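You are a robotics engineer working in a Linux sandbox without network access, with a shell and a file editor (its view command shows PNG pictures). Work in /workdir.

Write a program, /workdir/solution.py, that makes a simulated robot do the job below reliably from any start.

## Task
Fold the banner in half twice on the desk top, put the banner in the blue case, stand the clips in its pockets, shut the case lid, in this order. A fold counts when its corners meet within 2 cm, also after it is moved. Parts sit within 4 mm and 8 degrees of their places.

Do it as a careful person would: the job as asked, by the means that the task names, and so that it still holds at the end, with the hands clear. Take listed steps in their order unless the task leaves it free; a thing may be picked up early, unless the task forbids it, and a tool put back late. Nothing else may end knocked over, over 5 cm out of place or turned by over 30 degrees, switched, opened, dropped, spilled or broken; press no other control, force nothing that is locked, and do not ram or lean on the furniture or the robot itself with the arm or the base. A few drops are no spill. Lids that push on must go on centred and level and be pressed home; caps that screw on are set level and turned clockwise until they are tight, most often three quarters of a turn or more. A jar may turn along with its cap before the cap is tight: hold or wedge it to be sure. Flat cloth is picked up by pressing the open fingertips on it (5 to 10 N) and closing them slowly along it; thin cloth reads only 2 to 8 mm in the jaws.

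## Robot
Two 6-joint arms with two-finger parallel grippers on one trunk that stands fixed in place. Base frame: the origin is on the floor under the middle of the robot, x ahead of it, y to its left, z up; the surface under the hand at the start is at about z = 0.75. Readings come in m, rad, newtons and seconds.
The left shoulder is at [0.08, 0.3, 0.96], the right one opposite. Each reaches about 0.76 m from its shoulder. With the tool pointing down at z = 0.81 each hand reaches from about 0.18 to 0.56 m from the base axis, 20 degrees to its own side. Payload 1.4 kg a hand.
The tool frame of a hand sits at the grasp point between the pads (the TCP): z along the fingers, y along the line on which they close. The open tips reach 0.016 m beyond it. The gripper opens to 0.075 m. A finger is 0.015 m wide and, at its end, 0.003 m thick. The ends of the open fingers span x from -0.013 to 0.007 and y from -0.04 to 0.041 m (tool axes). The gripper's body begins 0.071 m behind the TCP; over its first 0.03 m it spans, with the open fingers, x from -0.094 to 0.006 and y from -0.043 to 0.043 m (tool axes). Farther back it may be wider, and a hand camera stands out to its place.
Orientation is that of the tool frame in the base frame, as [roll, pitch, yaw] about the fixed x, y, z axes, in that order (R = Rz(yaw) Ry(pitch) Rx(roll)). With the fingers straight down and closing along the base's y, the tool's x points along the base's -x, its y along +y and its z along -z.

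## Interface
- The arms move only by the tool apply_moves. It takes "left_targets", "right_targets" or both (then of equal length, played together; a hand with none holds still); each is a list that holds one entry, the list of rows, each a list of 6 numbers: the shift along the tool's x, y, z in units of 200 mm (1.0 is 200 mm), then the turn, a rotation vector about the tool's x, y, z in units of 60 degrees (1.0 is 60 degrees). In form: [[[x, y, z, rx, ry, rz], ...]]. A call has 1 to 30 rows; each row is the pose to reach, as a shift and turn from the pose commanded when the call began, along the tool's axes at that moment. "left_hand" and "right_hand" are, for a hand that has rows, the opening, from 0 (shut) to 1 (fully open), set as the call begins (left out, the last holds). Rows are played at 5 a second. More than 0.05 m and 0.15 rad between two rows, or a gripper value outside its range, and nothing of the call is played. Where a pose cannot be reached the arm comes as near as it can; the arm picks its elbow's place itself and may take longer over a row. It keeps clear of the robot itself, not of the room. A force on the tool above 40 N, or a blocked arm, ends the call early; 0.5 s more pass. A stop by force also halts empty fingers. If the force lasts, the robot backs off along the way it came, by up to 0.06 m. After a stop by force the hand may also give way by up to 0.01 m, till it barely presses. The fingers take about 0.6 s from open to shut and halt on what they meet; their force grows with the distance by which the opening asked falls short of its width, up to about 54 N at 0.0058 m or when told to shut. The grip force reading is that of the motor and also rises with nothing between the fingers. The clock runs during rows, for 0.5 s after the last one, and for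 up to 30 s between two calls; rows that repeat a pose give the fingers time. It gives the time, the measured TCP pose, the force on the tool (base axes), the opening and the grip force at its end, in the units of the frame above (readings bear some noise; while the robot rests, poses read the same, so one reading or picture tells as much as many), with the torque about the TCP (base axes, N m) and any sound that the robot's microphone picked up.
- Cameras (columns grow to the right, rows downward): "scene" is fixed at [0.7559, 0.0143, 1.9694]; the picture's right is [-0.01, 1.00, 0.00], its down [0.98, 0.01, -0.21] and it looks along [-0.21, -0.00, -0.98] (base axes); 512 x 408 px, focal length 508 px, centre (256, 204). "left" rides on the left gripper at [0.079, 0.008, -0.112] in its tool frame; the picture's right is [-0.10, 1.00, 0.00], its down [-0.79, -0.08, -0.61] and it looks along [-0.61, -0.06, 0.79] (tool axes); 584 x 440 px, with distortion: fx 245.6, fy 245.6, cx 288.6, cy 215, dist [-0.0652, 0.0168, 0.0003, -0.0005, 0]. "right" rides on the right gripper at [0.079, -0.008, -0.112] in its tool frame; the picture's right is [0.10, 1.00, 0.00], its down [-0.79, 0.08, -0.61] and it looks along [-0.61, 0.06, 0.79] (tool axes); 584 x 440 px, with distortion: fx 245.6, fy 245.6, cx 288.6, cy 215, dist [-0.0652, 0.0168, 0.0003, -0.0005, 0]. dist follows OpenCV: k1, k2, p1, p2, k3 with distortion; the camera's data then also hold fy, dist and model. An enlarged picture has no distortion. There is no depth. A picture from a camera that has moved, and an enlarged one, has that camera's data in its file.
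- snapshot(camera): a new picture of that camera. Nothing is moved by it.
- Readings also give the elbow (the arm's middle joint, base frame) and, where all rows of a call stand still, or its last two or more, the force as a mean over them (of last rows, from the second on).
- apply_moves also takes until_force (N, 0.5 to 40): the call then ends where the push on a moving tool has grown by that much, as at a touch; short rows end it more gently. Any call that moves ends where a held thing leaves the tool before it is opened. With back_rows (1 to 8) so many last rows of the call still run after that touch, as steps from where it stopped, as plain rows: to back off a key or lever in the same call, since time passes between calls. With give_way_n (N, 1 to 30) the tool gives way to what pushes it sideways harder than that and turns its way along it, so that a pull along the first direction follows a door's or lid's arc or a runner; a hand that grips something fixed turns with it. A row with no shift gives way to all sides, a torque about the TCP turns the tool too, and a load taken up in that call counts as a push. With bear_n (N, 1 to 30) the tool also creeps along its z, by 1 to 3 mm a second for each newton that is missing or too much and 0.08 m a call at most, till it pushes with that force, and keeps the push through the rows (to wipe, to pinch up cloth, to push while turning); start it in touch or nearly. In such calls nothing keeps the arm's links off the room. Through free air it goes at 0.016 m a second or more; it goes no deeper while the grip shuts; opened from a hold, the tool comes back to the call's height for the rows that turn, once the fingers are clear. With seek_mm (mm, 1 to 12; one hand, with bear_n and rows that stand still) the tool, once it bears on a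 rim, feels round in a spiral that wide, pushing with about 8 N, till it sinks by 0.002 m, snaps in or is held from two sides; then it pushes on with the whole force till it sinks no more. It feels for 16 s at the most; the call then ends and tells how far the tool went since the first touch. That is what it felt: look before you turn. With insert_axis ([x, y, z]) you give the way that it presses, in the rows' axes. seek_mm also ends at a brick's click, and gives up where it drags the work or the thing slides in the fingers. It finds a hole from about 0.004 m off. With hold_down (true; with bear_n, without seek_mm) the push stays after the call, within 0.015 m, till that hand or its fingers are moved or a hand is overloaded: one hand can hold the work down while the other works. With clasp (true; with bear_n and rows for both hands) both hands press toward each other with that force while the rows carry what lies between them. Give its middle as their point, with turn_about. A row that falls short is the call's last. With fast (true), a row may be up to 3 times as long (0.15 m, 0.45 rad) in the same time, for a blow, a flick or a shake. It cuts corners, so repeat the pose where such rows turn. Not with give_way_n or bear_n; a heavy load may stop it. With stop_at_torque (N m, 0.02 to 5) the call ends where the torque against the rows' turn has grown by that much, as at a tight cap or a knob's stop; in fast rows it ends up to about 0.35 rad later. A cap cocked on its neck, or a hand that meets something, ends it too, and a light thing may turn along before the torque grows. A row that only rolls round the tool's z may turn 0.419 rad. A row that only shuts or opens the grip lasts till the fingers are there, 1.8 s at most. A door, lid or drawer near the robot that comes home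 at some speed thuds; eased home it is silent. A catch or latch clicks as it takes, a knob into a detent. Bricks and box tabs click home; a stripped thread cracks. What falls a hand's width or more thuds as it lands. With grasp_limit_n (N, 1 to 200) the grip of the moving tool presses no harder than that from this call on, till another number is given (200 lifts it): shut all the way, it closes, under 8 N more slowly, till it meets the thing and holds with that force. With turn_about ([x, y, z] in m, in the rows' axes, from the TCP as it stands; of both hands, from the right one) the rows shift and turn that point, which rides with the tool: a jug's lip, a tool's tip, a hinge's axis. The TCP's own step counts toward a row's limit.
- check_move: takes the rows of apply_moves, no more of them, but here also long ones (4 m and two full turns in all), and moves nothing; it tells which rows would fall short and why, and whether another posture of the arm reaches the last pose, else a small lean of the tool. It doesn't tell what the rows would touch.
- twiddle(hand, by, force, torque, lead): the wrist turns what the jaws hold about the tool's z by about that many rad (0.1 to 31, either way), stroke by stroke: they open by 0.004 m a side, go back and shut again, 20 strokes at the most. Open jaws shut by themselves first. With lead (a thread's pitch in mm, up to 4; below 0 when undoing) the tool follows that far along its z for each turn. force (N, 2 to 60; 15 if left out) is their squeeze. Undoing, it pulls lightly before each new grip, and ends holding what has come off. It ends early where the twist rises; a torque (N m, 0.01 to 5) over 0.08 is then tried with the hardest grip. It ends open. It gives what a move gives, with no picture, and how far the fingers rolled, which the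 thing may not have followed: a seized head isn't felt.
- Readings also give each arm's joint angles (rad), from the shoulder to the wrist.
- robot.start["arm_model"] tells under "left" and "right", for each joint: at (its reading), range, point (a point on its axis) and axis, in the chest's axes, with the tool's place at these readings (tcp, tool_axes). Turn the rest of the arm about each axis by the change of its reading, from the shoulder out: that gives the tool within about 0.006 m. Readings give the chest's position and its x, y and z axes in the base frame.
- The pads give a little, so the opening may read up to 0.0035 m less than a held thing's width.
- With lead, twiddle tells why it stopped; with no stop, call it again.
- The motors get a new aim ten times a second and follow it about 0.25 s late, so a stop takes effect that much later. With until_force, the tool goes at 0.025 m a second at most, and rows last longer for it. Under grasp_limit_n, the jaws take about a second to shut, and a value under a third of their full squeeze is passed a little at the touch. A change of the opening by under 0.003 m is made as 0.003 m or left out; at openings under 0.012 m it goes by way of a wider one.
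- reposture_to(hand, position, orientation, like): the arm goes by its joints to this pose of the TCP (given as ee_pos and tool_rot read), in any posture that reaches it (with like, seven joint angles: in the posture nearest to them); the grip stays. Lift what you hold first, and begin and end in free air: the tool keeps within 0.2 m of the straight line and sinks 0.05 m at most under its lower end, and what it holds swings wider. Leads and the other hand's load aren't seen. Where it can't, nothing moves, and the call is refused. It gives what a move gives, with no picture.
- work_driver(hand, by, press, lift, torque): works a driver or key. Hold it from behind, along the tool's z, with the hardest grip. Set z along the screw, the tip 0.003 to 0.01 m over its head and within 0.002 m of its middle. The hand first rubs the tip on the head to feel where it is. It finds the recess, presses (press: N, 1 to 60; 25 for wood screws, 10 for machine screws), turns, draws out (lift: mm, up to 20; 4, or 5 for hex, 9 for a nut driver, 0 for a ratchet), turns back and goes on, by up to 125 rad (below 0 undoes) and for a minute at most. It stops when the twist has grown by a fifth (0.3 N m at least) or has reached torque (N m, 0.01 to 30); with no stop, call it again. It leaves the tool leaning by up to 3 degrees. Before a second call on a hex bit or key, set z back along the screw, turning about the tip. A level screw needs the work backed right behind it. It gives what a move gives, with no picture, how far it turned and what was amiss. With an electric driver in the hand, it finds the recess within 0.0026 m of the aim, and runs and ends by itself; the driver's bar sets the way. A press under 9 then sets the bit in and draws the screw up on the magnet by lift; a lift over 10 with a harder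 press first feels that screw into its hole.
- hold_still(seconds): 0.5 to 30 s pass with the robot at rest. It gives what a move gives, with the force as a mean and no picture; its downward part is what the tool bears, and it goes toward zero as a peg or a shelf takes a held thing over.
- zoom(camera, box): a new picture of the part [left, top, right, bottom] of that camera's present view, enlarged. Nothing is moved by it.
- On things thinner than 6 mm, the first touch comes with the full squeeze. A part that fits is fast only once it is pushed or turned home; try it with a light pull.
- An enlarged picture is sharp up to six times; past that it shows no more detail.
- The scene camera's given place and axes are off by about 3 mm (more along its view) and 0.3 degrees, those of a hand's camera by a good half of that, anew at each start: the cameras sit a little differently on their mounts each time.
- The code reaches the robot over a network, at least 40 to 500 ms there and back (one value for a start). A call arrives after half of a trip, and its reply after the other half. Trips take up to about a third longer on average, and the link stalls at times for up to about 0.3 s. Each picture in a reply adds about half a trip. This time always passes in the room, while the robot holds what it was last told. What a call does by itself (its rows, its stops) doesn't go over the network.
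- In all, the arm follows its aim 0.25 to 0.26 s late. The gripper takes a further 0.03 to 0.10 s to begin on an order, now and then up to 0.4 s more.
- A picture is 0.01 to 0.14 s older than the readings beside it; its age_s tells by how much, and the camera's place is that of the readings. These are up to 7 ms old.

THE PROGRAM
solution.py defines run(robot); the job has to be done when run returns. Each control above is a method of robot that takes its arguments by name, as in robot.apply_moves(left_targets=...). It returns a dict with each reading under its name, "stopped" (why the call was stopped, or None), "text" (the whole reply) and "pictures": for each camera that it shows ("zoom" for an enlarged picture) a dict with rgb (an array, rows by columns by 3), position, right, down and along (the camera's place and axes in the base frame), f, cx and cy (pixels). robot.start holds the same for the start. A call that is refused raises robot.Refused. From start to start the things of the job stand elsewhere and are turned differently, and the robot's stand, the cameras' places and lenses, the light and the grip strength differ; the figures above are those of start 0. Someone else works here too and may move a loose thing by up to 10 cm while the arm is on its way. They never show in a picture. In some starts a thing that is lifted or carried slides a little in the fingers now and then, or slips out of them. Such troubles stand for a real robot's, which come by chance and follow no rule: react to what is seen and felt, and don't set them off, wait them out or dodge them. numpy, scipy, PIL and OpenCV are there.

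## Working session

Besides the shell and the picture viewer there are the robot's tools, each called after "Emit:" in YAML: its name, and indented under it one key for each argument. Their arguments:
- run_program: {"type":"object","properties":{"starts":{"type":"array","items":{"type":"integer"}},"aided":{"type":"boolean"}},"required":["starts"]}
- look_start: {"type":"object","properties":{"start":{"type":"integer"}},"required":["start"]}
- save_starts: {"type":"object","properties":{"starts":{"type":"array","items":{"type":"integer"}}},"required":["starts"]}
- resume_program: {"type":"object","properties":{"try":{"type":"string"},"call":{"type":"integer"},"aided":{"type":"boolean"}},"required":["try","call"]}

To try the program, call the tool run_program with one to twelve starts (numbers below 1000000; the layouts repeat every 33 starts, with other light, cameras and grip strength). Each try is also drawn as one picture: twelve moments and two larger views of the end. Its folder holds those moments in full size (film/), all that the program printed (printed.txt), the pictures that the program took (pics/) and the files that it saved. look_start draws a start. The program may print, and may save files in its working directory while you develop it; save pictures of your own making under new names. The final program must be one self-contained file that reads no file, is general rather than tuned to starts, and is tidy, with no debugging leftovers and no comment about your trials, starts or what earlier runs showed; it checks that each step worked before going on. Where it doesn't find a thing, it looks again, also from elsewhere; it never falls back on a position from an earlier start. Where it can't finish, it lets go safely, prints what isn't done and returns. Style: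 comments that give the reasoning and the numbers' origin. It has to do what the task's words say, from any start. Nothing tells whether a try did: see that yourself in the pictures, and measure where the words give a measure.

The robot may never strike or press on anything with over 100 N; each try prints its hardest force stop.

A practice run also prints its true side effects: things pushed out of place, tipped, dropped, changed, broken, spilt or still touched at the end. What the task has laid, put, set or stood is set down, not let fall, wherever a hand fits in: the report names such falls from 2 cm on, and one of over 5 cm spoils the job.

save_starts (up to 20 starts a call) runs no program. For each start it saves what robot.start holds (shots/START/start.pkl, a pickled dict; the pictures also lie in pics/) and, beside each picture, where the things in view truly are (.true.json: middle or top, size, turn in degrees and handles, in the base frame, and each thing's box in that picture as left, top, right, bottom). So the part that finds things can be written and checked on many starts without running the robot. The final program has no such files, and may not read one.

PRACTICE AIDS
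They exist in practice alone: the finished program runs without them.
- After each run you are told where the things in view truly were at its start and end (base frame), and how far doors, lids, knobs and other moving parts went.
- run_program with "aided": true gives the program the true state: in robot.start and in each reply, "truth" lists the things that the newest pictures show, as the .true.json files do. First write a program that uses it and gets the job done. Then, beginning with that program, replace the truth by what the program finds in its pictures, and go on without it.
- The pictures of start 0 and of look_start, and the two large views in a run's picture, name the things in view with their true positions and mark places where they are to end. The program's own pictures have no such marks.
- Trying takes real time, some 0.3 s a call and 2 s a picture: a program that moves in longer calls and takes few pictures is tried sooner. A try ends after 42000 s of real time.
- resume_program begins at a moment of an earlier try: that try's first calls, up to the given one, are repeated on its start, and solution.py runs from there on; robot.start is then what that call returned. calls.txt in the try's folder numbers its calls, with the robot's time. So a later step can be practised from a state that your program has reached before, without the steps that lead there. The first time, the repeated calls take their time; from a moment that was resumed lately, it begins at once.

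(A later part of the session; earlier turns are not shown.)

```bash
cd /workdir; cat src/50_cloth.py src/55_spread.py
```

```text
# ---------------------------------------------------------------------------------------------
# Handling cloth
# ---------------------------------------------------------------------------------------------

PINCH_DEPTH = 0.02  # the arm gives about 0.4 N for each millimetre, so this presses with some 8 N
LAYER = 0.002  # the height of the cloth as it lies
PINCHED = 0.0011  # shut on nothing the jaws read up to 1 mm, mostly 0; a layer adds about 0.8 mm
SWING = 0.115  # of a shake: about the longest row that the arm takes
HANG_BACK = 0.065  # the banner hangs this far before the place to which its lower edge is drawn
# Kinds of pinch: the angle from a tip's inward direction at which the fingers best close, how far off that they may be,
# and what a radian off costs. Closing along an edge raises a pleat, which runs in from that edge as a fold does.
ROUGH = (0.0, 1.4, 1.0)
SPIKE = (np.pi / 2, 1.6, 1.5)
PLEAT = (np.pi / 2, 0.25, 5.0)
MIDDLE = (np.pi / 2, 0.1, 0.0)
PLEAT_INSET = 0.016  # the fingers' middle keeps this far inside an edge along which they close
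# Openings: a small pinch takes no other layer of a heap along, a larger one more surely raises a loop from flat cloth.
ON_HEAP, ON_TIP, ON_FLAT = 0.04, 0.048, 0.06


class Pinch:
    """A way for a hand to pinch the cloth at a tip of its outline.

    One fingertip stands on the cloth, the other on the desk just outside it. The hand follows inward as they close,
    so the first stays where it is and the second pushes all layers up between them.
    Closing across a tip, the hand stays where it is.
    """

    def __init__(self, hand, tip, yaw, tilt, opening):
        self.hand, self.tip, self.yaw, self.tilt, self.opening = hand, tip, yaw, tilt, opening
        closing = across(heading(yaw))
        self.closing = closing if closing @ tip.inward >= 0 else -closing
        straight = self.closing @ tip.inward
        self.scoop = min(1.0, np.sqrt(2) * straight) if straight > 0.25 else 0.0
        aside = min(PLEAT_INSET / np.sin(tip.angle / 2), 0.024) * (tip.inward - straight * self.closing)
        # The outer finger starts 7 mm outside the edge that it pushes.
        self.inset = self.scoop * (opening / 2 - 0.007) * self.closing + aside
        self.sweep = self.scoop * opening / 2 * self.closing
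        self.cost, self.shift, self.depth = 0.0, np.zeros(2), 0.0
        self.slip, self.floor = np.zeros(2), 0.0  # where the fingertips read while they press

    @property
    def anchor(self):
        """The place on the cloth that the fingertips hold."""
        return self.tip.place + self.inset + self.sweep + self.slip

    def keep_behind(self, edge):
        """Move in so that no finger goes over the desk's edge, where it would catch. Returns by how much."""
        short = max(0.0, edge + 0.015 + abs(self.closing[0]) * self.opening / 2 - self.tip.place[0] - self.inset[0])
        self.inset = self.inset + [short, 0]
        return short

    def pose(self, rise, shift=(0, 0), shut=0.0):
        """The pose with the fingertips this far above the desk, once the fingers have shut by that share."""
        # The inner fingertip stands higher by a layer, so that the outer one stays on the desk.
        lean = self.scoop * LAYER / max(self.opening * (1 - shut), 0.02)
        axes = turn(np.append(-across(self.closing), 0) * lean) @ tool(self.yaw, self.tilt)
        return at(self.tip.place + self.inset + shift + shut * self.sweep, rise) - TIP * axes[:, 2], axes


class Grasp:
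    """Both hands holding the banner: their axes in a lane along x, how far left of its middle each is, the cloth's drop."""

    def __init__(self, axes, lefts, drop):
        self.axes, self.lefts, self.drop = axes, lefts, drop

    @classmethod
    def of(cls, pinches, drop):
        """The grasp that keeps these pinches as they are to the cloth."""
        end = Lane.behind([p.tip for p in pinches])
        return cls({p.hand: tool(p.yaw - end.slant, p.tilt) for p in pinches},
                   {p.hand: (p.anchor - end.origin) @ end.left - 0.001 * SIDE[p.hand] for p in pinches}, drop)

    @property
    def span(self):
        return self.lefts["left"] - self.lefts["right"]

    def spanning(self, span):
        return Grasp(self.axes, {hand: left + SIDE[hand] * (span - self.span) / 2 for hand, left in self.lefts.items()}, self.drop)

    def turned(self, slant, lean):
        return {hand: yawed(slant) @ turn([0, lean, 0]) @ axes for hand, axes in self.axes.items()}

    def poses(self, lane, ahead, height, lean=0.0):
        """The hands' poses at a station: this far along a lane and above the desk, the wrists leaning ahead by so much."""
        return both_at({hand: at(lane.point(ahead, left), height) for hand, left in self.lefts.items()}, self.turned(lane.slant, lean))


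class ClothPlanner(Crew):
    """Chooses pinches and lanes that the arms can manage. Costs count roughly in radians of awkwardness."""

    def pinch_choices(self, hand, tip, opening, kind=None):
        """The pinches that the arm can make at a tip, best first. A narrow tip is simply taken between the fingers."""
        best, leeway, price = kind or (ROUGH if tip.angle > np.radians(50) else SPIKE)
        out, choices = outward(hand, tip.place), []
        askews = [askew for askew in np.arange(-7, 9) * np.pi / 16 if abs(abs(askew) - best) < leeway]
        for askew, side in product(askews, (-1, 1)):
            yaw, off = out + wrap(bearing(tip.inward) + askew + side * np.pi / 2 - out), abs(askew) - best
            for tilt in (0, 0.15, 0.3, 0.45, 0.6, 0.75, -0.2, -0.4) if abs(yaw - out) < JOINT_HIGH[5] else ():
                pinch = Pinch(hand, tip, yaw, tilt, opening)
                pinch.cost = price * abs(off) + 0.2 * abs(yaw - out) + 2 * abs(tilt) + 40 * pinch.keep_behind(self.edge)
                if self.can_make(pinch):
                    choices.append(pinch)
        return sorted(choices, key=lambda pinch: pinch.cost)

    def can_make(self, pinch):
        hand, down = pinch.hand, pinch.pose(0)
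        return (all(joint_room(hand, *pose) > 0.08 for pose in (pinch.pose(-0.015, shut=1), pinch.pose(0.04), down))
                and off_trunk(hand, pinch.pose(-PINCH_DEPTH)) > TRUNK_ROOM - 0.005 and self.case.clearance(hand, down) > 0.01
                and off_desk(hand, down) > 0.008
                and min(self.case.clearance(hand, pose, walls=False) for pose in (down, pinch.pose(0.1))) > 0.03)

    def pairs(self, tips, *how):
        """The two hands' pinches at these tips that leave room between the arms, best first, one for each pair of yaws."""
        choices, yaws = [self.pinch_choices(hand, tip, *how) for hand, tip in zip(HANDS, tips)], set()
        for pair in sorted(product(*choices), key=pinching_cost)[:1500]:
            if (pair[0].yaw, pair[1].yaw) not in yaws and all(
                    between_arms({p.hand: p.pose(rise, shut=shut) for p in pair}) > ARM_ROOM for rise, shut in ((0, 1), (0.05, 0))):
                yaws.add((pair[0].yaw, pair[1].yaw))
                yield pair

    def best_pair(self, ends, *how):
        """The best pinches at any of these pairs of tips, or None."""
        return min((pair for tips in ends for pair in islice(self.pairs(tips, *how), 1)), key=pinching_cost, default=None)

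    def lanes(self, widths, depth, slants, backs=(0.06,)):
        """Lanes between the case and the row of clips for a cloth with this near and far width and this depth.

        It stays behind the desk's edge by one of backs, and as far from the robot's beam, which the hands' cameras would meet.
        """
        beside, lanes = self.case.place[1] + CASE_HALF, []
        for slant, back in product(slants, backs):
            spots = np.array([Lane([0, 0], slant).point(ahead, side * width / 2) for ahead, width in zip((0, depth), widths) for side in (1, -1)])
            for apart in np.arange(0.025, max(0.59 - np.ptp(spots[:, 1]), 0.05), 0.03):
                origin = [max(self.edge, 0.23) + back, beside + apart] - spots.min(0)
                lanes.append(Lane(origin, slant, 12 * max(0.0, 0.08 - apart) + 0.2 * abs(slant)))
        return sorted(lanes, key=lambda lane: lane.cost)

    def strain(self, grasp, lane, ahead, height, lean=0.0):
        """What a station costs: much where room is lacking, and a little where the hands have to leave the grasp's axes."""
        poses = grasp.poses(lane, ahead, height, lean)
        lacks, bent = [ARM_ROOM - between_arms(poses)], 0.0
        for hand, axes in grasp.turned(lane.slant, lean).items():
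            pose = poses[hand]
            lacks += [TRUNK_ROOM - off_trunk(hand, pose), 0.012 - off_desk(hand, pose), 0.1 * (0.05 - joint_room(hand, *pose)),
                      0.03 - self.case.clearance(hand, pose, walls=False), 0.015 - self.case.clearance(hand, pose)]
            bent += norm(turn_between(pose[1], axes))
        return 200 * np.maximum(lacks, 0).sum() + bent * (1.5 if height < 0.03 else 0.2)

    def best_lane(self, grasp, lanes, stations, onward, least=np.inf):
        """The cheapest lane, or None if none costs under least, and its cost.

        For a lane, stations gives those on the way to it, and onward the cost of the next step there.
        """
        best = None
        for lane in lanes:
            cost = lane.cost
            for station in stations(lane):
                cost += self.strain(grasp, *station) if cost < least else 0
            cost += onward(lane) if cost < least else 0
            if cost < least:
                best, least = lane, cost
        return best, least


def pinching_cost(pinches):
    return sum(pinch.cost for pinch in pinches) if pinches else 10.0


class ClothHands(ClothPlanner):
    """The moves that spreading, folding and stowing have in common."""

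    def holds(self, hand, least=0.0004):
        """Whether the jaws are shut on cloth; a pinch may have crept down to its last layer."""
        return least < self.arms.gap(hand) < 0.025

    def look(self):
        self.park()
        views = map(self.eyes.banner, chain([None], self.other_views()))
        view = next((view for view in views if view.found), None)
        if view is None:
            raise Trouble("the banner is not to be seen on the desk")
        dbg_view(view, self)
        return view

    def hover(self, pinches):
        """Bring the opened fingers over the places of these pinches. Returns whether they got there."""
        return not self.travel({p.hand: p.pose(0.04) for p in pinches}, {p.hand: p.opening for p in pinches}, 0.12, wait=1)

    def pinch(self, pinches, flat=False):
        """Make these pinches; one that comes up empty is made once more, larger. Returns whether all hold."""
        arms = self.arms
        if not self.hover(pinches):
            return False
        stopped = self.press_and_close(pinches)
        empty = [p for p in pinches if not self.holds(p.hand, PINCHED)]
        for p in () if stopped else empty:
            vars(p).update(vars(Pinch(p.hand, p.tip, p.yaw, p.tilt, min(p.opening + 0.015, FULL_GAP))))
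            p.inset = p.inset + (0 if flat else 0.012) * p.tip.inward
            p.keep_behind(self.edge)
        if empty:
            arms.grip({p.hand: p.opening for p in empty})
            arms.follow({p.hand: [p.pose(0.04)] for p in empty}, 0.1, wait=1)
            self.press_and_close(empty)
        return all(self.holds(p.hand, PINCHED) for p in empty)

    def press(self, pinches):
        """Press the fingertips down from just above. Returns why it was stopped, if it was."""
        arms = self.arms
        stopped = arms.follow({p.hand: [p.pose(0.014)] for p in pinches}, 0.1, wait=1)
        for p in pinches:
            # Going on the same way, the joints keep the same lag, so what is off here can be taken out on the way down.
            lag = p.pose(0.014)[0] - arms.pose(p.hand)[0]
            p.shift, p.depth = lag[:2], PINCH_DEPTH - min(lag[2], 0)
        # Any faster, the touch itself can read as 40 N.
        return stopped or arms.follow({p.hand: [p.pose(-p.depth, p.shift)] for p in pinches}, 0.04)

    def _slide_fingers(self, pinches):
        """Shut the pressing fingers in steps. Returns why it was stopped, if it was."""
        for share in (1 / 3, 2 / 3, 1):
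            stopped = self.arms.play({p.hand: [p.pose(-p.depth, p.shift, share)] for p in pinches},
                                     {p.hand: p.opening * (1 - share) for p in pinches}, grasp_limit_n=30)
            # Cloth that shifts between the fingers is reported as lost; whether it is shows in the end.
            if stopped and "left the tool" not in stopped:
                return stopped
        return None

    def press_and_close(self, pinches):
        """From just above: press, shut the fingers and lift a little. Returns why it was stopped, if it was."""
        arms, stopped = self.arms, self.press(pinches)
        if stopped:
            return stopped
        for p in pinches:
            off = arms.pose(p.hand)[0] - p.pose(0)[0]
            p.slip, p.floor = off[:2], off[2]
        dbg_pinch(self, pinches, 'press')
        stopped = self._slide_fingers(pinches)
        dbg_pinch(self, pinches, 'shut')
        arms.follow({p.hand: [p.pose(0.025, shut=1)] for p in pinches}, 0.12, {p.hand: 0 for p in pinches}, wait=1,
                    despite=FALSE_ALARMS + ("left the tool",))
        dbg_pinch(self, pinches, 'up')
        return stopped

    def release(self, ways, opening=0.06):
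        """Open the fingers, each hand going its way meanwhile so that the pinched loop can unroll there, and lift them."""
        arms, starts = self.arms, dict(self.arms.aim)
        for share in (0.5, 1):
            # Where the closing line slopes, the hand rises by what the lower finger would sink.
            shifts = {hand: share * opening / 2 * np.append(way, abs(starts[hand][1][2, 1])) for hand, way in ways.items()}
            arms.play({hand: [within_reach(hand, (starts[hand][0] + shift, starts[hand][1]), ELBOW_BENT)] for hand, shift in shifts.items()},
                      dict.fromkeys(ways, share * opening), despite=FALSE_ALARMS + ("left the tool",))
        arms.follow({hand: [within_reach(hand, raised(arms.aim[hand], 0.05), ELBOW_BENT)] for hand in ways}, 0.1)

    def let_go(self):
        """Set down what the hands hold, in the middle of the free desk if it hangs from them, and draw them back."""
        arms = self.arms
        holding = [hand for hand in HANDS if self.holds(hand)]
        if any(fingertips(arms.pose(hand))[2] > DESK_Z + 0.045 for hand in holding):
            self.park([hand for hand in HANDS if hand not in holding])
            lane = Lane([max(self.edge + 0.1, 0.32), self.case.place[1] + 0.38], 0.0)
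            height = max(arms.aim[hand][0][2] for hand in holding) - DESK_Z
            grasp = Grasp(dict.fromkeys(HANDS, POINTING_DOWN), {hand: 0.11 * SIDE[hand] for hand in HANDS}, height)
            path = [grasp.poses(lane, 0.12 * (1 - share), share * height + 0.015) for share in (0.8, 0.4, 0)]
< truncated lines 264-307 >
... return self.shake({hand: np.append(SWING * lane.ahead - 0.005 * SIDE[hand] * lane.left, -0.02) for hand in HANDS})
# ---------------------------------------------------------------------------------------------
# Spreading the banner out
# ---------------------------------------------------------------------------------------------

DIAGONAL = np.hypot(LONG, SHORT)
GRIP_INSET = 0.02  # a pinched corner is held about this far in
DROPS = {LONG: SHORT - GRIP_INSET, DIAGONAL: LONG * SHORT / DIAGONAL}
APEX_ASIDE = (LONG**2 - SHORT**2) / (2 * DIAGONAL)  # of the free corners from the diagonal's middle
PLEAT_HEIGHT = 0.022  # of the cloth that stands between the fingers
HEM = 0.042  # a pleat this far behind a corner leaves the corner itself free
PATIENCE = 1800  # seconds after which the banner is given up; spreading and folding it once take about 400
BEAM_X, BEAM_HEIGHT = 0.163, 0.125  # the front of the beam that carries the arms, and how far over the desk a hand clears it


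def length_held(span):
    """Which of the banner's lengths is taken to lie between hands that have it taut this far apart."""
    return DIAGONAL if span > LONG - 0.01 else LONG


class Spreader(ClothHands):
    """Opens the heap out: by a corner, then by the diagonal, then by a long side.

    Each time the banner is hung and laid down again, the part that hung lowest trails behind, smooth and easy to take.
    """

    def __init__(self, arms, eyes):
        super().__init__(arms, eyes)
        self.tried = []

    def take_any(self, view):
        """Pinch the tip that is most like a corner. Returns the hand that holds it, or None."""
        def unlikeness(tip):
            return tip.angle - 5 * norm(tip.place - view.middle)

        tips = sorted(view.tips, key=unlikeness)[:4] + [view.tip_toward([-1, side]) for side in (-1, 0, 1)]
        choices = [choice for tip, hand in product(tips, HANDS) for choice in self.pinch_choices(hand, tip, ON_HEAP)[:1]]
        # A tip that has been tried in vain gives way to another.
        pinch = min(choices, default=None, key=lambda choice: unlikeness(choice.tip) + 0.3 * choice.cost + 0.3 * (choice.hand == "right")
                    + sum(norm(choice.tip.place - place) < 0.03 for place in self.tried))
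        if pinch is None:
            raise Trouble("the banner is out of reach")
        self.tried.append(pinch.tip.place)
        return pinch.hand if self.pinch([pinch]) else None

    def take_trailing(self, hand, expected, most_unlike):
        """Pinch the corner that trails about there, while the other hand keeps its hold. Returns whether that worked."""
        other = self.arms.aim[OTHER[hand]]

        def unlikeness(tip):
            return 10 * norm(tip.place - expected.place) + abs(wrap(bearing(tip.inward) - bearing(expected.inward))) + max(tip.angle - 1.7, 0)

        def tip_in(view):
            dbg_view(view, self)
            tips = view.tips + [view.tip_toward(-expected.inward)] if view.found else []
            return min((tip for tip in tips if view.seen[tip.index] and unlikeness(tip) < most_unlike), key=unlikeness, default=None)

        self.park([hand])
        tip = tip_in(self.eyes.banner())
        if tip is None:
            # The arm that holds may hide it from the scene camera.
            above = at(np.maximum(expected.place - [0.03, 0], [0.29, -1]), 0.2)
            hovers = [upright(hand, above, outward(hand, above) + twist) for twist in (0, 0.4, -0.4, 0.8, -0.8)]
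            hover = max(hovers, key=lambda pose: round(min(between_arms({hand: pose, OTHER[hand]: other}), 2 * ARM_ROOM), 2))
            if not self.travel({hand: hover}, {hand: FULL_GAP}, 0.12, wait=2):
                tip = tip_in(self.eyes.banner_near(hand, expected.place, LAYER, 0.22))
        if tip is None:
            return False
        log('trailing', hand[0], 'exp', mm(expected.place), 'off', mm(tip.place - expected.place), 'from holder', mm(norm(tip.place - other[0][:2])), round(unlikeness(tip), 1))
        choices = [choice for choice in self.pinch_choices(hand, tip, ON_TIP)[:40] if all(
            between_arms({hand: choice.pose(rise), OTHER[hand]: other}) > ARM_ROOM for rise in (0, 0.1))]
        return bool(choices) and self.pinch(choices[:1])

    def take_tail(self, holder):
        """Hung by any point, the banner's lowest point is a corner: lay that down sideways for the other hand to take."""
        arms, way = self.arms, np.array([0.0, SIDE[holder]])
        # Clear of the case, and where one hand can hold it high and the other reach it.
        beside = self.case.place[1]
        y = max(beside + 0.19, -0.13) if holder == "left" else np.clip(beside + 0.4, 0.03, 0.22)
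        place = np.array([max(self.edge + 0.12, 0.36), y])

        def station(point, height, lean=0.0):
            # Leaning the way it goes, the hand leaves room over the tail.
            axes = turn(np.append(across(way), 0) * lean) @ tool(outward(holder, point))
            return fingertips_at(holder, at(point, height), axes)

        midway = (fingertips(arms.aim[holder])[:2] + place + 0.1 * way) / 2
        if arms.go(holder, station(midway, 0.3), station(place, 0.53), speed=0.3, wait=2):
            return False
        if not self.shake({holder: np.append(SWING * way, -0.03)}):
            return False
        dbg_hung(self, 'single', holder)
        path = [station(place + along * way, height, lean) for along, height, lean in ((0.1, 0.42, 0), (0.26, 0.28, 0.3), (0.38, 0.2, 0.6))]
        if arms.go(holder, *path, speed=0.3) or not self.holds(holder):
            return False
        return self.take_trailing(OTHER[holder], Tip.square(place + 0.04 * way, way), 3.2)

    @property
    def overhang(self):
        """How far before the desk's edge the banner is let down."""
        return min((self.edge - BEAM_X) * 0.6, 0.05)

    def hanging_lane(self):
        """Where the banner can hang and be shaken clear of the case and of the robot."""
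        return Lane([max(self.edge + 0.07, 0.31), max(self.case.place[1] + 0.39, 0.0)], 0.0)

    def stretch(self, grasp):
        """Lift the banner with both hands and draw it taut. Returns the grasp as it is then, or None."""
        lane, height = self.hanging_lane(), grasp.drop + 0.06
        if not self.hang(grasp, lane, -HANG_BACK, height):
            return None
        # The arms are soft: where the hands no longer follow, the cloth is taut.
        while grasp.span < DIAGONAL and grasp.span - self.span() < 0.022:
            grasp = grasp.spanning(grasp.span + 0.025)
            if not self.carry([grasp.poses(lane, -HANG_BACK, height)], 0.1):
                return None
        log('taut', mm(self.span() - 0.008)); dbg_hung(self, 'taut')
        return grasp.spanning(self.span() - 0.008)

    def stretch_corners(self, span):
        """The same for hands that hold a corner each and start this far apart."""
        aim = self.arms.aim
        slant = self.hands_lane().slant
        # Hands that point nearly along their arms take least room; a twisted grip does no harm at this stage.
        yaws = {hand: outward(hand, point) + wrap(yaw_of(axes) - outward(hand, point)) for hand, (point, axes) in aim.items()}
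        axes = {hand: tool(np.clip(yaws[hand] - slant + 0.4 * SIDE[hand], -0.7, 0.7) - 0.4 * SIDE[hand]) for hand in HANDS}
        grasp = self.stretch(Grasp(axes, {hand: SIDE[hand] * span / 2 for hand in HANDS}, DROPS[LONG]))
        return grasp and Grasp(axes, grasp.lefts, DROPS[length_held(grasp.span)])

    def leave_to(self, holder):
        """The other hand lets go of the hanging banner."""
        self.arms.grip({OTHER[holder]: 0.05})
        self.park([OTHER[holder]])

    def take_diagonal(self, holder):
        """Each hand in turn takes the lowest corner, till the two hold opposite ones. Returns the grasp, or None."""
        # Good holds on the diagonal measured 0.46 to 0.49 m; in the end a worse one will do.
        for least in (0.45, 0.44, 0.41, 0.0):
            grasp = self.take_tail(holder) and self.stretch_corners(0.33)
            if not grasp or grasp.span > least:
                return grasp
            holder = OTHER[holder]
            self.leave_to(holder)

    @lru_cache(None)
    def ease_when_flat(self, x, y, ahead):
        """What it costs to take the banner this far behind its near edge, which is laid to (x, y) or comes to lie a little beyond."""
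        lanes = Lane([x, y], 0.0), Lane([x + 0.02, y + 0.01], 0.07)
        return np.mean([pinching_cost(self.best_pair([lane.sides(ahead, LONG)], ON_FLAT, PLEAT)) for lane in lanes])

    def plan_lay(self, grasp, next_pinches):
        """The best lane in which to lay the banner down, away from the robot, to be pinched next at these depths."""
        widths = (LONG, LONG) if length_held(grasp.span) == LONG else (0, grasp.span)
        lane, cost = self.best_lane(grasp, self.lanes(widths, grasp.drop, [0.0], (0.035, 0.06, 0.085)), lambda lane: [(lane, grasp.drop, 0.012)],
                                    lambda lane: sum(self.ease_when_flat(*lane.origin, ahead) for ahead in next_pinches))
        log('lane', mm(lane.origin), round(lane.slant, 2), 'cost', round(cost, 1))
        return lane

    def lay(self, grasp, next_pinches):
        """Shake the banner and lay it down. Returns the lane, or None.

        Its lower edge goes down between the robot and the desk and is drawn up over the desk's edge,
        which opens corners that are bent under.
        """
        lane, drop = self.plan_lay(grasp, next_pinches), grasp.drop
        aloft = Lane([self.hanging_lane().origin[0], lane.origin[1]], 0.0)
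        if not (self.carry([grasp.poses(aloft, -HANG_BACK, drop + 0.07)]) and self.shake_out(aloft)):
            return None
        dbg_hung(self, 'shaken')
        brink = self.edge - lane.origin[0]
        gap = brink - self.overhang
        stations = [(gap, drop - 0.08), (brink + 0.05, drop - 0.11), (0.6 * drop, 0.07), (drop - 0.035, 0.03), (drop, 0.012)]
        laid = (self.carry([grasp.poses(lane, gap, drop + 0.04)], 0.12, wait=5)
                and self.carry([grasp.poses(lane, *station) for station in stations], [0.12, 0.12, 0.15, 0.12, 0.08]))
        return lane if laid else None

    def upper_corner(self, lane):
        """For the banner laid down by its diagonal: the hand on whose side the upper layer's free corner lies, and about where.

        Only one face is printed, with a stripe along each short side, so just one of the two layers shows a stripe:
        the upper one if the middle, where they overlap, shows print too.
        """
        view = self.eyes.banner()
        if view.found:
            lane = Lane(lane.point(lane.local(view.line - lane.origin)[:, 0].min()), lane.slant)
        striped = max(HANDS, key=lambda hand: view.printed(lane, (0, 0.1), sorted([0.02 * SIDE[hand], 0.25 * SIDE[hand]])))
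        # The middle's share of print measured over 0.16 on the front and under 0.02 on the back.
        hand = striped if view.printed(lane, (0.13, 0.3), (-0.08, 0.08)) > 0.07 else OTHER[striped]
        dbg_view(view, self); log('upper', hand, 'striped', striped, round(view.printed(lane, (0.13, 0.3), (-0.08, 0.08)), 2))
        return hand, Tip.square(lane.point(0.015, SIDE[hand] * APEX_ASIDE), lane.ahead)

    def open_out(self, view):
        """Take the heap up and lay it down by a long side. A hand that took the lower layer's corner would twist it."""
        holder = self.take_any(view)
        grasp = holder and self.take_diagonal(holder)
        for _ in range(3):
            by_side = grasp and length_held(grasp.span) == LONG
            lane = grasp and self.lay(grasp, [HEM] if by_side else [])
            if not lane:
                break
            if by_side:
                self.release(dict.fromkeys(HANDS, 0.6 * lane.ahead), 0.05)
                break
            taker, corner = self.upper_corner(lane)
            self.release({taker: 0.6 * lane.ahead}, 0.05)
            grasp = self.take_trailing(taker, corner, 2.4) and self.stretch_corners(0.27)
            if grasp and grasp.span < SHORT + 0.01:
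                self.leave_to(OTHER[taker])
                grasp = self.take_diagonal(OTHER[taker])
        self.let_go()

    def turn_over(self, pinches):
        """Lay the banner down anew by a pleat behind each near corner, so that its far edge trails and is drawn flat.

        A pinched corner stays creased; these are only turned up in a hem, which falls open when it next hangs.
        """
        grasp = self.pinch(pinches, flat=True) and self.stretch(Grasp.of(pinches, SHORT - HEM - PLEAT_HEIGHT))
        lane = grasp and self.lay(grasp, [HEM, SHORT / 2])
        if lane:
            self.release(dict.fromkeys(HANDS, lane.ahead), 0.04)
        self.let_go()
        return bool(lane)

    def measure(self, slant=0.0):
        """The banner as a sheet, from a picture that it fills."""
        line = self.look().line
        low, high = line.min(0) - 0.03, line.max(0) + 0.03
        return Sheet(BannerView(self.eyes.desk(low, high), low, high), slant)

    @staticmethod
    def is_open(sheet):
        """Whether the banner lies in one layer but for its edges, with a long side toward the robot."""
        return (sheet.view.area > 0.55 * LONG * SHORT and -0.06 < sheet.width - LONG < 0.02
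                and all(55 < np.degrees(corner.angle) < 130 for corner in sheet.near))

    @staticmethod
    def is_smooth(sheet, most_lack):
        """Whether its near edge has its whole length and two whole corners."""
        return sheet.width > LONG - 0.012 and all(corner.lack < most_lack and 80 < np.degrees(corner.angle) < 103 for corner in sheet.near)

    def spread(self, make_room):
        """Returns the sheet once both long edges in turn have lain smooth toward the robot.

        If it lies open to begin with, it has just been unfolded, and its far edge was smooth before.
        """
        turns, smooth, self.tried = 0, True, []
        while self.arms.state["time"] < PATIENCE:
            make_room()
            sheet = self.measure(); dbg_sheet(self, sheet)
            # Blur takes up to 5 mm off a whole corner; one that is turned in lacks 11 mm or more.
            was_smooth, smooth = smooth, self.is_open(sheet) and self.is_smooth(sheet, 0.007 + 0.001 * turns)
            # A deeper hem would reach the middle, where the fingers pinch next.
            if smooth and was_smooth and sheet.depths.min() > SHORT - HEM - 0.02:
                return sheet
            pinches = turns < 6 and self.is_open(sheet) and self.best_pair([sheet.on_sides(HEM)], ON_FLAT, PLEAT)
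            log('ROUND', 'turn' if pinches else 'diagonal', smooth)
            if pinches:
                turns, smooth = turns + 1, self.turn_over(pinches) and smooth
            else:
                turns, smooth = 0, False
                self.open_out(self.look())
        raise Trouble("the banner would not lie or fold neatly")
```

```bash
cd /workdir; cat src/60_fold.py src/65_stow.py src/90_run.py
```

```text
# ---------------------------------------------------------------------------------------------
# Folding
# ---------------------------------------------------------------------------------------------

OVERDRAW = 0.03  # the folded banner is drawn on by this much while it is laid down, which pulls it straight
CREASE_IN = 0.009  # the fingers' middle keeps this far inside the crease, so that they take it and not the upper layer alone
RIDGE_RISE = 0.0045  # of the fingertips over the flat cloth, which they must not drag along
RIDGE_INSETS = {"left": 0.012, "right": 0.018}  # of the hands' places from the ridge's ends
# Shut on a ridge, the jaws read 1.7 to 2 mm for its outer layer or the crease, 3 mm for both layers (2 mm if the hand leans),
# and 12 mm if its top is flat.
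BOTH_LAYERS, WEDGED = 0.0024, 0.007
SLIDING_GAP = 0.018  # loose round the packet's crease, yet too narrow for it to fall over
LEANS = np.arange(0, 0.76, 0.15)
# Of the 2 cm by which corners may lie apart, so much may show after the first fold and after both.
STRIP_APART, PACKET_APART = 0.01, 0.014


class Astride:
    """A way for a hand to stand astride a ridge of the cloth, this far along the ridge's lane.

    Two hands on one ridge are so near each other that they have to tilt apart along it and to lean to their own sides.
    """

    def __init__(self, hand, ridge, ahead, opening, tilt, lean):
        self.hand, self.ridge, self.ahead, self.opening, self.tilt, self.lean = hand, ridge, ahead, opening, tilt, lean
        self.axes = yawed(ridge.slant) @ turn([-SIDE[hand] * lean, 0, 0]) @ tool(0, tilt)
        # Where the right hand leans, its higher finger may pass over the inner layer.
        self.cost = (8 if hand == "right" else 1) * lean + 0.4 * abs(tilt)
        self.floor, self.height = 0.0, RIDGE_RISE  # of the flat cloth as this hand feels it, and of the fingertips

    def leaning(self, more):
        return Astride(self.hand, self.ridge, self.ahead, self.opening, self.tilt, self.lean + more)

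    def pose(self, height, shut=0.0, back=0.0):
        """The pose with the lowest corner of the fingertips this far above the desk, once they have shut by that share."""
        corner = (1 - shut) * self.opening / 2 * abs(self.axes[2, 1]) + 0.007 * abs(self.axes[2, 0])
        return at(self.ridge.point(self.ahead - back), height + corner) - TIP * self.axes[:, 2], self.axes


class Folder(Spreader):
    """Each fold: pinch a pleat at both ends of its line and lift it, so that the halves hang down alike, then lay them down.

    The corners are never gripped: they hang free and trail side by side.
    """

    def drawing_up(self, grasp, lane):
        """Stations that let the hanging halves down before the desk's edge, draw them up over it and round into a lane.

        Set down on the desk's top instead, the lower half's edge would often be tucked under.
        """
        drop, inside = grasp.drop, np.sign(lane.slant) * (grasp.span / 2 + PLEAT_INSET)
        pivot = lane.point(-OVERDRAW, inside)
        slants = np.linspace(0, lane.slant, 1 + int(np.ceil(abs(lane.slant) / 0.3)))
        arc = [Lane(pivot - inside * across(heading(slant)), slant) for slant in slants]
        brink = self.edge - arc[0].origin[0]
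        # Where the gap before the desk is narrow, the hands lean away from the robot's beam and stay above it.
        lean = 10 * max(0.0, BEAM_X + 0.045 - self.edge + self.overhang)
        over = [(brink - self.overhang, drop + 0.04, lean), (brink - self.overhang, max(drop - 0.04, BEAM_HEIGHT if lean else 0), lean),
                (brink - 0.3 * self.overhang, drop - 0.04, lean), (brink + 0.3 * drop, drop - 0.045)]
        # The heights follow the curve in which a dragged cloth hangs.
        down = [(0.82 * drop - OVERDRAW / 2, 0.42 * drop), (drop - 0.012, 0.025), (drop, 0.012)]
        return ([(arc[0], *station) for station in over] + [(way, 0.58 * drop, 0.68 * drop) for way in arc]
                + [(lane, *station) for station in down])

    def best_fold_lane(self, grasp, lanes, onward, least=np.inf):
        def hardest(lane):
            stations = self.drawing_up(grasp, lane)
            return stations[-1], stations[-3], stations[-4]

        return self.best_lane(grasp, lanes, hardest, onward, least)

    def lay_folded(self, grasp, lane):
        """Lift the pleat that both hands hold and lay the halves down in the lane. Returns whether they held on."""
        arms, stations = self.arms, self.drawing_up(grasp, lane)
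        # Up on the spot at first, so that neither half is rolled over on the desk.
        spot = self.hands_lane()
        if not (self.hang(grasp, Lane(spot.origin, 0.3 * spot.slant), 0, 0.8 * grasp.drop, 0.12)
                and self.hang(grasp, *stations[0][:3]) and self.carry([arms.aim], wait=5)):
            return False
        dbg_halves(self, 'still', stations[0][0])
        return self.carry([grasp.poses(*station) for station in stations[1:]], 0.1)

    def fold_once(self, sheet):
        """Long side onto long side. Returns the strip if the corners meet, else None."""
        best, least = None, np.inf
        onward = lru_cache(None)(lambda lane: np.mean([pinching_cost(self.ridge_grips(Lane(lane.origin + off, 0.0), SHORT / 2)) for off in (-0.01, 0.01)]))
        lanes = self.lanes((LONG, LONG), SHORT / 2, [0.0], (0.035, 0.06, 0.09, 0.12))
        for pinches in islice(self.pairs(sheet.on_sides(SHORT / 2), ON_FLAT, PLEAT), 8):
            grasp = Grasp.of(pinches, SHORT / 2 - PLEAT_HEIGHT)
            lane, cost = self.best_fold_lane(grasp, lanes, onward, least - pinching_cost(pinches))
            if lane:
                best, least = (pinches, grasp, lane), cost + pinching_cost(pinches)
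        log('plan', best and ([(mm(p.tip.place), round(np.degrees(p.yaw)), p.tilt) for p in best[0]], mm(best[2].origin)), round(least, 1))
        if best is None:
            return None
        pinches, grasp, lane = best
        laid = self.pinch(pinches, flat=True) and max(map(self.arms.gap, HANDS)) < WEDGED and self.lay_folded(grasp, lane)
        if laid:
            dbg_halves(self, 'down', lane)
            self.release(dict.fromkeys(HANDS, lane.ahead), 0.04)
        self.let_go()
        strip = laid and self.measure()
        dbg_fold(self, 1, strip, LONG, SHORT / 2, STRIP_APART)
        return strip if strip and strip.is_neat(LONG, SHORT / 2, STRIP_APART) else None

    def press_corners(self, strip):
        """A corner that was once pinched stays bent up by a centimetre, and by half that after it has been pressed down."""
        # The fingers keep 23 mm inside a square tip; they are to come down 7 mm inside the corner.
        tips = [Tip.square(corner.place - 0.016 * corner.inward, corner.inward) for corner in strip.near]
        presses = self.best_pair([tips], 0.006, PLEAT)
        if presses and self.hover(presses):
            self.press(presses)
            dbg_hover(self, 'left'); dbg_hover(self, 'right')
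        self.park()
        dbg_keel(self, 'pressed', strip)

    def unfold(self):
        """If the banner lies as a strip, lay it open again: a pinch from above mostly takes the upper layer alone."""
        strip = self.measure()
        if abs(strip.width - LONG) < 0.07 and np.abs(strip.depths - SHORT / 2).max() < 0.04:
            pinches = self.best_pair([strip.on_sides(HEM)], ON_FLAT, PLEAT)
            log('UNFOLD', bool(pinches))
            if pinches:
                self.turn_over(pinches)

    def ways_astride(self, hand, ridge, ahead, opening, tilts, leans):
        """Those that the arm can make, best first."""
        def is_possible(pose):
            return (joint_room(hand, *pose) > 0.08 and off_trunk(hand, pose) > TRUNK_ROOM and off_desk(hand, pose) > 0.008
                    and self.case.clearance(hand, pose, walls=False) > 0.03)

        ways = [Astride(hand, ridge, ahead, opening, tilt, lean) for tilt, lean in product(tilts, leans)]
        return sorted((way for way in ways if is_possible(way.pose(RIDGE_RISE, 1)) and is_possible(way.pose(0.035))), key=lambda way: way.cost)

    def ridge_grips(self, strip, depth):
        """The best pleat at the middle of a strip's crease and the two hands' ways to take its ridge; empty if there are none."""
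        crease = strip.ends(depth + PLEAT_INSET - CREASE_IN)[0]
        pleats = [p for p in self.pinch_choices("left", crease, ON_FLAT, MIDDLE) if abs(p.yaw) < 1]
        ridge = Lane(strip.origin, strip.slant)
        rights = [(right, arm_spheres("right", right.pose(RIDGE_RISE, 1)))
                  for right in self.ways_astride("right", ridge, RIDGE_INSETS["right"], ON_FLAT, LEANS, LEANS[:5])]
        lefts = [(left, [arm_spheres("left", left.pose(*stage)) for stage in ((RIDGE_RISE, 1), (0.03, 0), (0.09, 0))])
                 for left in self.ways_astride("left", ridge, depth - RIDGE_INSETS["left"], ON_FLAT, (-0.3, -0.15, 0, 0.15), LEANS)]
        pairs = [[right, left] for (right, holding), (left, coming) in product(rights, lefts)
                 if all(between_spheres(holding, stage) > ARM_ROOM for stage in coming)]
        return pleats[:1] + min(pairs, key=pinching_cost) if pleats and pairs else []

    def raise_ridge(self, pleat, strip):
        """Pinch the pleat: the strip's halves swing in, and push up a ridge of both layers right across.

        Returns the strip as it is then, or None. The ridge mostly stands even if the pleat slips out of the fingers,
        and a second pinch would raise another beside it.
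        """
        for _ in range(2):
            if self.hover([pleat]) and not self.press_and_close([pleat]):
                self.arms.go("left", pleat.pose(pleat.floor + 0.008, shut=1), speed=0.05)
                self.release({"left": np.zeros(2)}, 0.04)
            self.let_go()
            gathered = self.measure()
            # A ridge takes 9 to 25 mm off the strip's length.
            if gathered.width < strip.width - 0.005:
                return gathered
        return None

    def take_ridge(self, astride):
        """Shut the fingers on the ridge just above the flat cloth: pressing, they would slide the upper layer over the lower."""
        arms, hand = self.arms, astride.hand
        if self.travel({hand: astride.pose(0.035)}, {hand: astride.opening}, 0.11, wait=1):
            return False
        arms.settle([hand], 0.003, 2)
        dbg_hover(self, hand); log('   hover', hand[0], mm(arms.pose(hand)[0] - arms.aim[hand][0]))
        # The desk is felt for, as the hand's height is known to no better than a centimetre.
        for height in np.arange(0.014, -0.03, -0.005):
            if arms.go(hand, astride.pose(height), speed=0.1):
                return False
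            lag = arms.pose(hand)[0][2] - arms.aim[hand][0][2]
            if lag > 0.007:
                break
        astride.floor, astride.height = height + lag, height + lag + RIDGE_RISE
        return self.shut_on(astride)

    def shut_on(self, astride):
        """Returns whether the fingers have all the ridge's layers between them."""
        arms, hand = self.arms, astride.hand
        for _ in range(3):
            arms.go(hand, astride.pose(astride.height), gap=astride.opening, speed=0.05)
            arms.settle([hand], 0.0015, 3)
            dbg_hover(self, hand); log('   risen', mm(astride.height), mm(arms.pose(hand)[0] - arms.aim[hand][0]))
            for shut in np.linspace(0, 1, 1 + int(np.ceil(astride.opening / 0.021)))[1:]:
                arms.play({hand: [astride.pose(astride.height, shut)]}, {hand: (1 - shut) * astride.opening}, wait=int(shut == 1),
                          grasp_limit_n=30, despite=("left the tool",))
                if shut < 1:
                    arms.settle([hand], 0.0025, 2)
            dbg_hover(self, hand); log('   shut', mm(arms.pose(hand)[0] - arms.aim[hand][0]), arms.gap(hand))
            if PINCHED < arms.gap(hand) < WEDGED:
                # An outer layer that was taken alone has been drawn off the inner one, so there is no use in trying again.
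                return hand == "left" or arms.gap(hand) > BOTH_LAYERS - 0.002 * astride.lean
            dbg_keel(self, 'miss', astride.ridge)
            # Too high, the fingers miss the ridge; too low, they lift its flanks and wedge its top flat.
            astride.height += 0.004 if arms.gap(hand) > WEDGED else -0.003
        return False

    def crease_grip(self, grasp, lane):
        """The right hand's best way to stand astride the middle of the packet's crease, tilted to pass the lid; or None."""
        crease = Lane(lane.point(grasp.drop, grasp.lefts["right"] - RIDGE_INSETS["right"]), lane.slant + np.pi / 2)
        return next(iter(self.ways_astride("right", crease, SHORT / 4, SLIDING_GAP, LEANS[3:], LEANS[:4])), None)

    def ease_of_stowing(self, grasp, lane):
        """What it costs to take the packet by its crease and to steer it into the case, where it lies in a lane."""
        grip = self.crease_grip(grasp, lane)
        aside = lane.point(grasp.drop)[0] - self.case.place[0] - BAY_X
        return grip.cost + 2 * abs(lane.slant + np.pi / 2) + 5 * abs(aside) if grip else np.inf

    def slide_along(self, grip, lane):
        """Let go of the packet, the right hand staying astride its crease and moving to the middle. Returns whether it got there.

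        The crease then still stands upright and can be taken with all its layers. Once it has fallen over, any pinch shifts them.
        """
        arms = self.arms
        self.release({"left": lane.ahead}, 0.04)
        self.park(["left"])
        start = grip.pose(grip.height, back=grip.ahead - RIDGE_INSETS["right"])
        if arms.go("right", start, speed=0.06) or arms.grip({"right": SLIDING_GAP}, wait=2, despite=("left the tool",)):
            return False
        dbg_hover(self, 'right'); dbg_spread(self, 'opened', lane)
        return not arms.go("right", grip.pose(grip.height), speed=0.04, wait=2)

    def lies_square(self, lane):
        """Whether the packet's trailing end, which the hand leaves in view, is little wider than one layer."""
        low, high = lane.origin - 0.17, lane.origin + 0.17
        view = BannerView(self.eyes.desk(low, high), low, high)
        if not view.found:
            return False
        aheads = view.line @ lane.ahead
        end = view.line[aheads < aheads.min() + 0.08]
        width = min(np.ptp(end @ across(heading(lane.slant + off))) for off in np.arange(-0.2, 0.21, 0.02))
        dbg_view(view, self); dbg_spread(self, 'FOLD2 ' + mm(width), lane)
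        return width < SHORT / 2 + PACKET_APART

    def fold_again(self, strip):
        """One end of the strip onto the other. If the corners meet, returns the right hand's stance at the crease, else None.

        From above, the fingers would catch only the upper layer at the open side. So the pleat is begun at the crease,
        where the layers are one, and stands right across before the hands take it.
        """
        grips = self.ridge_grips(strip, strip.depth)
        if not grips:
            return None
        pleat, right, left = grips
        axes = {"left": tool(np.pi / 2, min(left.tilt, max(right.tilt, 0.45) - 0.75)), "right": tool(np.pi / 2, max(right.tilt, 0.45))}
        grasp = Grasp(axes, dict.fromkeys(HANDS, 0.0), LONG / 2 - PLEAT_HEIGHT).spanning(left.ahead - right.ahead)
        lanes = self.lanes((SHORT / 2, SHORT / 2), LONG / 2, np.arange(-1.5, -0.5, 0.15), (0.04, 0.07, 0.1))
        lane, cost = self.best_fold_lane(grasp, lanes, lambda lane: self.ease_of_stowing(grasp, lane))
        log('plan', pleat.tilt, mm(right.ridge.point(right.ahead)), [(round(k.tilt, 2), round(float(np.arcsin(k.axes[2, 1])), 2)) for k in (left, right)], lane and (mm(lane.origin), round(lane.slant, 2)), round(cost, 1))
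        gathered = lane and self.raise_ridge(pleat, strip)
        if not gathered:
            return None
        dbg_keel(self, 'ridge', strip)
        # Where one half has swung in farther than the other, the ridge's open end has moved aside with the corners.
        right.ridge = Lane(strip.point(0, strip.local(gathered.origin - strip.origin)[1]), strip.slant)
        # The robot may reckon the left elbow nearer to the right wrist than it is, and hold it back.
        if self.take_ridge(right) and any(map(self.take_ridge, (left, left.leaning(0.2)))) and self.lay_folded(grasp, lane):
            dbg_halves(self, 'down', lane)
            grip = self.crease_grip(grasp, lane)
            grip.height = right.floor + RIDGE_RISE + LAYER / 2
            if self.slide_along(grip, lane) and self.lies_square(lane):
                return grip
        self.let_go()
        return None
# ---------------------------------------------------------------------------------------------
# Putting the banner in the case
# ---------------------------------------------------------------------------------------------

STOW_HEIGHT = 0.108
TAIL = 0.18  # how much of the packet trails behind the fingers
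TAIL_Y = 0.097  # where the packet's corners come to lie: it is 0.21 m long, in a case of 0.25 m


class Stower(Folder):
    """Takes the packet by the middle of its crease, all layers together, and draws it into the case."""

    def way_in(self, grip):
        """Poses that draw the packet over the wall and down to the floor.

        The hand stays high till the tail has dropped off the rim: lower, the tail would stand up against the wall and flip over.
        It keeps the tilt of its grip, as a tilt would steer the cloth aside.
        """
        case = self.case
        axes = yawed(case.yaw) @ turn([0.2, 0, 0]) @ tool(0, grip.tilt)
        start, rest = case.local(fingertips(grip.pose(0)))[1], TAIL_Y - TAIL
        stations = [(max(start - 0.06, 0.18), 0.075), (0.14, STOW_HEIGHT), (CASE_INSIDE - 0.92 * TAIL, STOW_HEIGHT),
                    (rest + 0.01, 0.06), (rest, 0.028), (rest, CASE_FLOOR + 0.012)]
        return [(case.point([BAY_X, y, height]) - TIP * axes[:, 2], axes) for y, height in stations]

    def draw_in(self, grip):
        if not self.eyes.check_case(self.case):
            self.eyes.find_case(self.eyes.scene())
        grip.height -= 0.003
        # If need be the outer layer will do, as the inner one lies within it all the way.
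        self.shut_on(grip)
        if self.holds("right") and not self.arms.go("right", *self.way_in(grip), speed=[0.1] * 2 + [0.06] * 4) and self.holds("right"):
            dbg_hover(self, 'right'); dbg_spread(self, 'inside', Lane(self.case.place, 0))
            self.release({"right": -0.4 * across(heading(self.case.yaw))}, 0.04)

    def look_at_case(self, *heights):
        """The banner in the case and beside it as if it lay at each of these heights, with its outline in the case's frame."""
        self.park()
        self.locate_case()
        low, high = self.case.place - 0.16, self.case.place + [0.16, 0.28]
        camera = self.eyes.desk(low, high)
        views = [BannerView(camera, low, high, height) for height in heights]
        return [(view, (view.line - self.case.place) @ yawed(self.case.yaw)[:2, :2]) for view in views]

    def is_stowed(self):
        """Whether the banner lies within the rim and clear of the pockets, with its layers still on one another."""
        (view, outline), (_, at_rim) = self.look_at_case(CASE_FLOOR + LAYER, CASE_RIM)
        dbg_view(view, self)
        if not view.found:
            return False
        packet = Sheet(view, self.case.yaw - np.pi / 2)
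        # When there is no time for another attempt, a doubtful fold is better than none.
        most_apart = PACKET_APART if self.arms.state["time"] < PATIENCE - 200 else 2 * PACKET_APART
        log('STOWED x', mm([outline[:, 0].min(), outline[:, 0].max()]), 'y', mm([outline[:, 1].min(), outline[:, 1].max()]), 'rim', mm(np.abs(at_rim).max(0)))
        dbg_fold(self, 3, packet, SHORT / 2, LONG / 2, most_apart); dbg_stowed(self)
        return (outline[:, 0].min() > DIVIDER_X[0] - 0.006 and np.abs(at_rim).max() < CASE_HALF + 0.004
                and packet.is_neat(SHORT / 2, LONG / 2, most_apart))

    def take_out(self):
        """Lift the banner back onto the desk if any of it is in the case. Returns whether it was."""
        for attempt in range(4):
            [(view, outline)] = self.look_at_case(CASE_FLOOR + LAYER)
            if np.abs(outline).max(1).min(initial=1) > CASE_HALF + 0.01:
                return attempt > 0
            # The hand fits in the middle of the bay, and beside the case.
            x, y, _ = np.moveaxis(self.case.local(view.chart.points), -1, 0)
            free = (abs(x - 0.015) < 0.05) & (abs(y) < 0.06) | (abs(x) < 0.08) & (y > CASE_HALF + 0.07)
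            depth = ndimage.distance_transform_edt(view.mask) * free
            place, ahead = view.chart.points[np.unravel_index(depth.argmax(), depth.shape)][:2], heading(self.case.yaw)
            tip = Tip.side(place - PLEAT_INSET * ahead, ahead)
            if depth.max() > 0 and self.pinch([Pinch("right", tip, self.case.yaw, 0.3, ON_TIP)], flat=True):
                # High enough for the banner to hang clear of the walls, should it fall open.
                self.arms.go("right", *(upright("right", at(place + [-0.05, aside], 0.45), self.case.yaw) for aside in (0, 0.3)))
            self.let_go()
        raise Trouble("the banner lies badly in the case and would not come out")

    def stow(self, grip):
        """Returns whether the packet is in the case. If it is not, the banner is on the desk."""
        self.draw_in(grip)
        if not self.holds("right") and self.is_stowed():
            return True
        self.let_go()
        self.take_out()
        return False

    def pack(self, make_room):
        """Spread, fold twice and stow. Whichever of these goes wrong, the banner is spread out anew."""
        while True:
            sheet = self.spread(make_room)
            self.locate_case()
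            strip = self.fold_once(sheet)
            if strip:
                self.press_corners(strip)
                grip = self.fold_again(strip)
                if grip and self.stow(grip):
                    return
            self.unfold()
# ---------------------------------------------------------------------------------------------
# The job
# ---------------------------------------------------------------------------------------------


def get_ready(crew):
    """Clear the scene camera's view, find the case, and learn from it how far off arms and cameras are."""
    arms = crew.arms
    arms.follow({hand: [raised(arms.aim[hand], 0.04), PARKED[hand]] for hand in HANDS}, 0.4)
    crew.locate_case()
    calibrate(crew.eyes)


def run(robot):
    arms = Arms(robot)
    eyes = Eyes(robot, arms)
    cloth, clips, lid = Stower(arms, eyes), ClipHands(arms, eyes), LidHand(arms, eyes)
    steps = [("find the case", lambda: get_ready(cloth)),
             ("fold the banner twice and put it in the case", lambda: cloth.pack(clips.clear_lane)),
             ("stand the clips in the pockets", clips.stand_clips),
             ("shut the lid", lid.shut_lid)]
    for number, (_, step) in enumerate(steps):
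        try:
            step()
        except (Trouble, robot.Refused) as trouble:
            print(f"Stopped, as {trouble}. Not done: " + "; ".join(name for name, _ in steps[number:]) + ".")
            with suppress(Trouble, robot.Refused):
                if eyes.case:
                    cloth.let_go()
            return
    print("The banner is folded and in the case, the clips stand in the pockets, and the lid is shut.")
```

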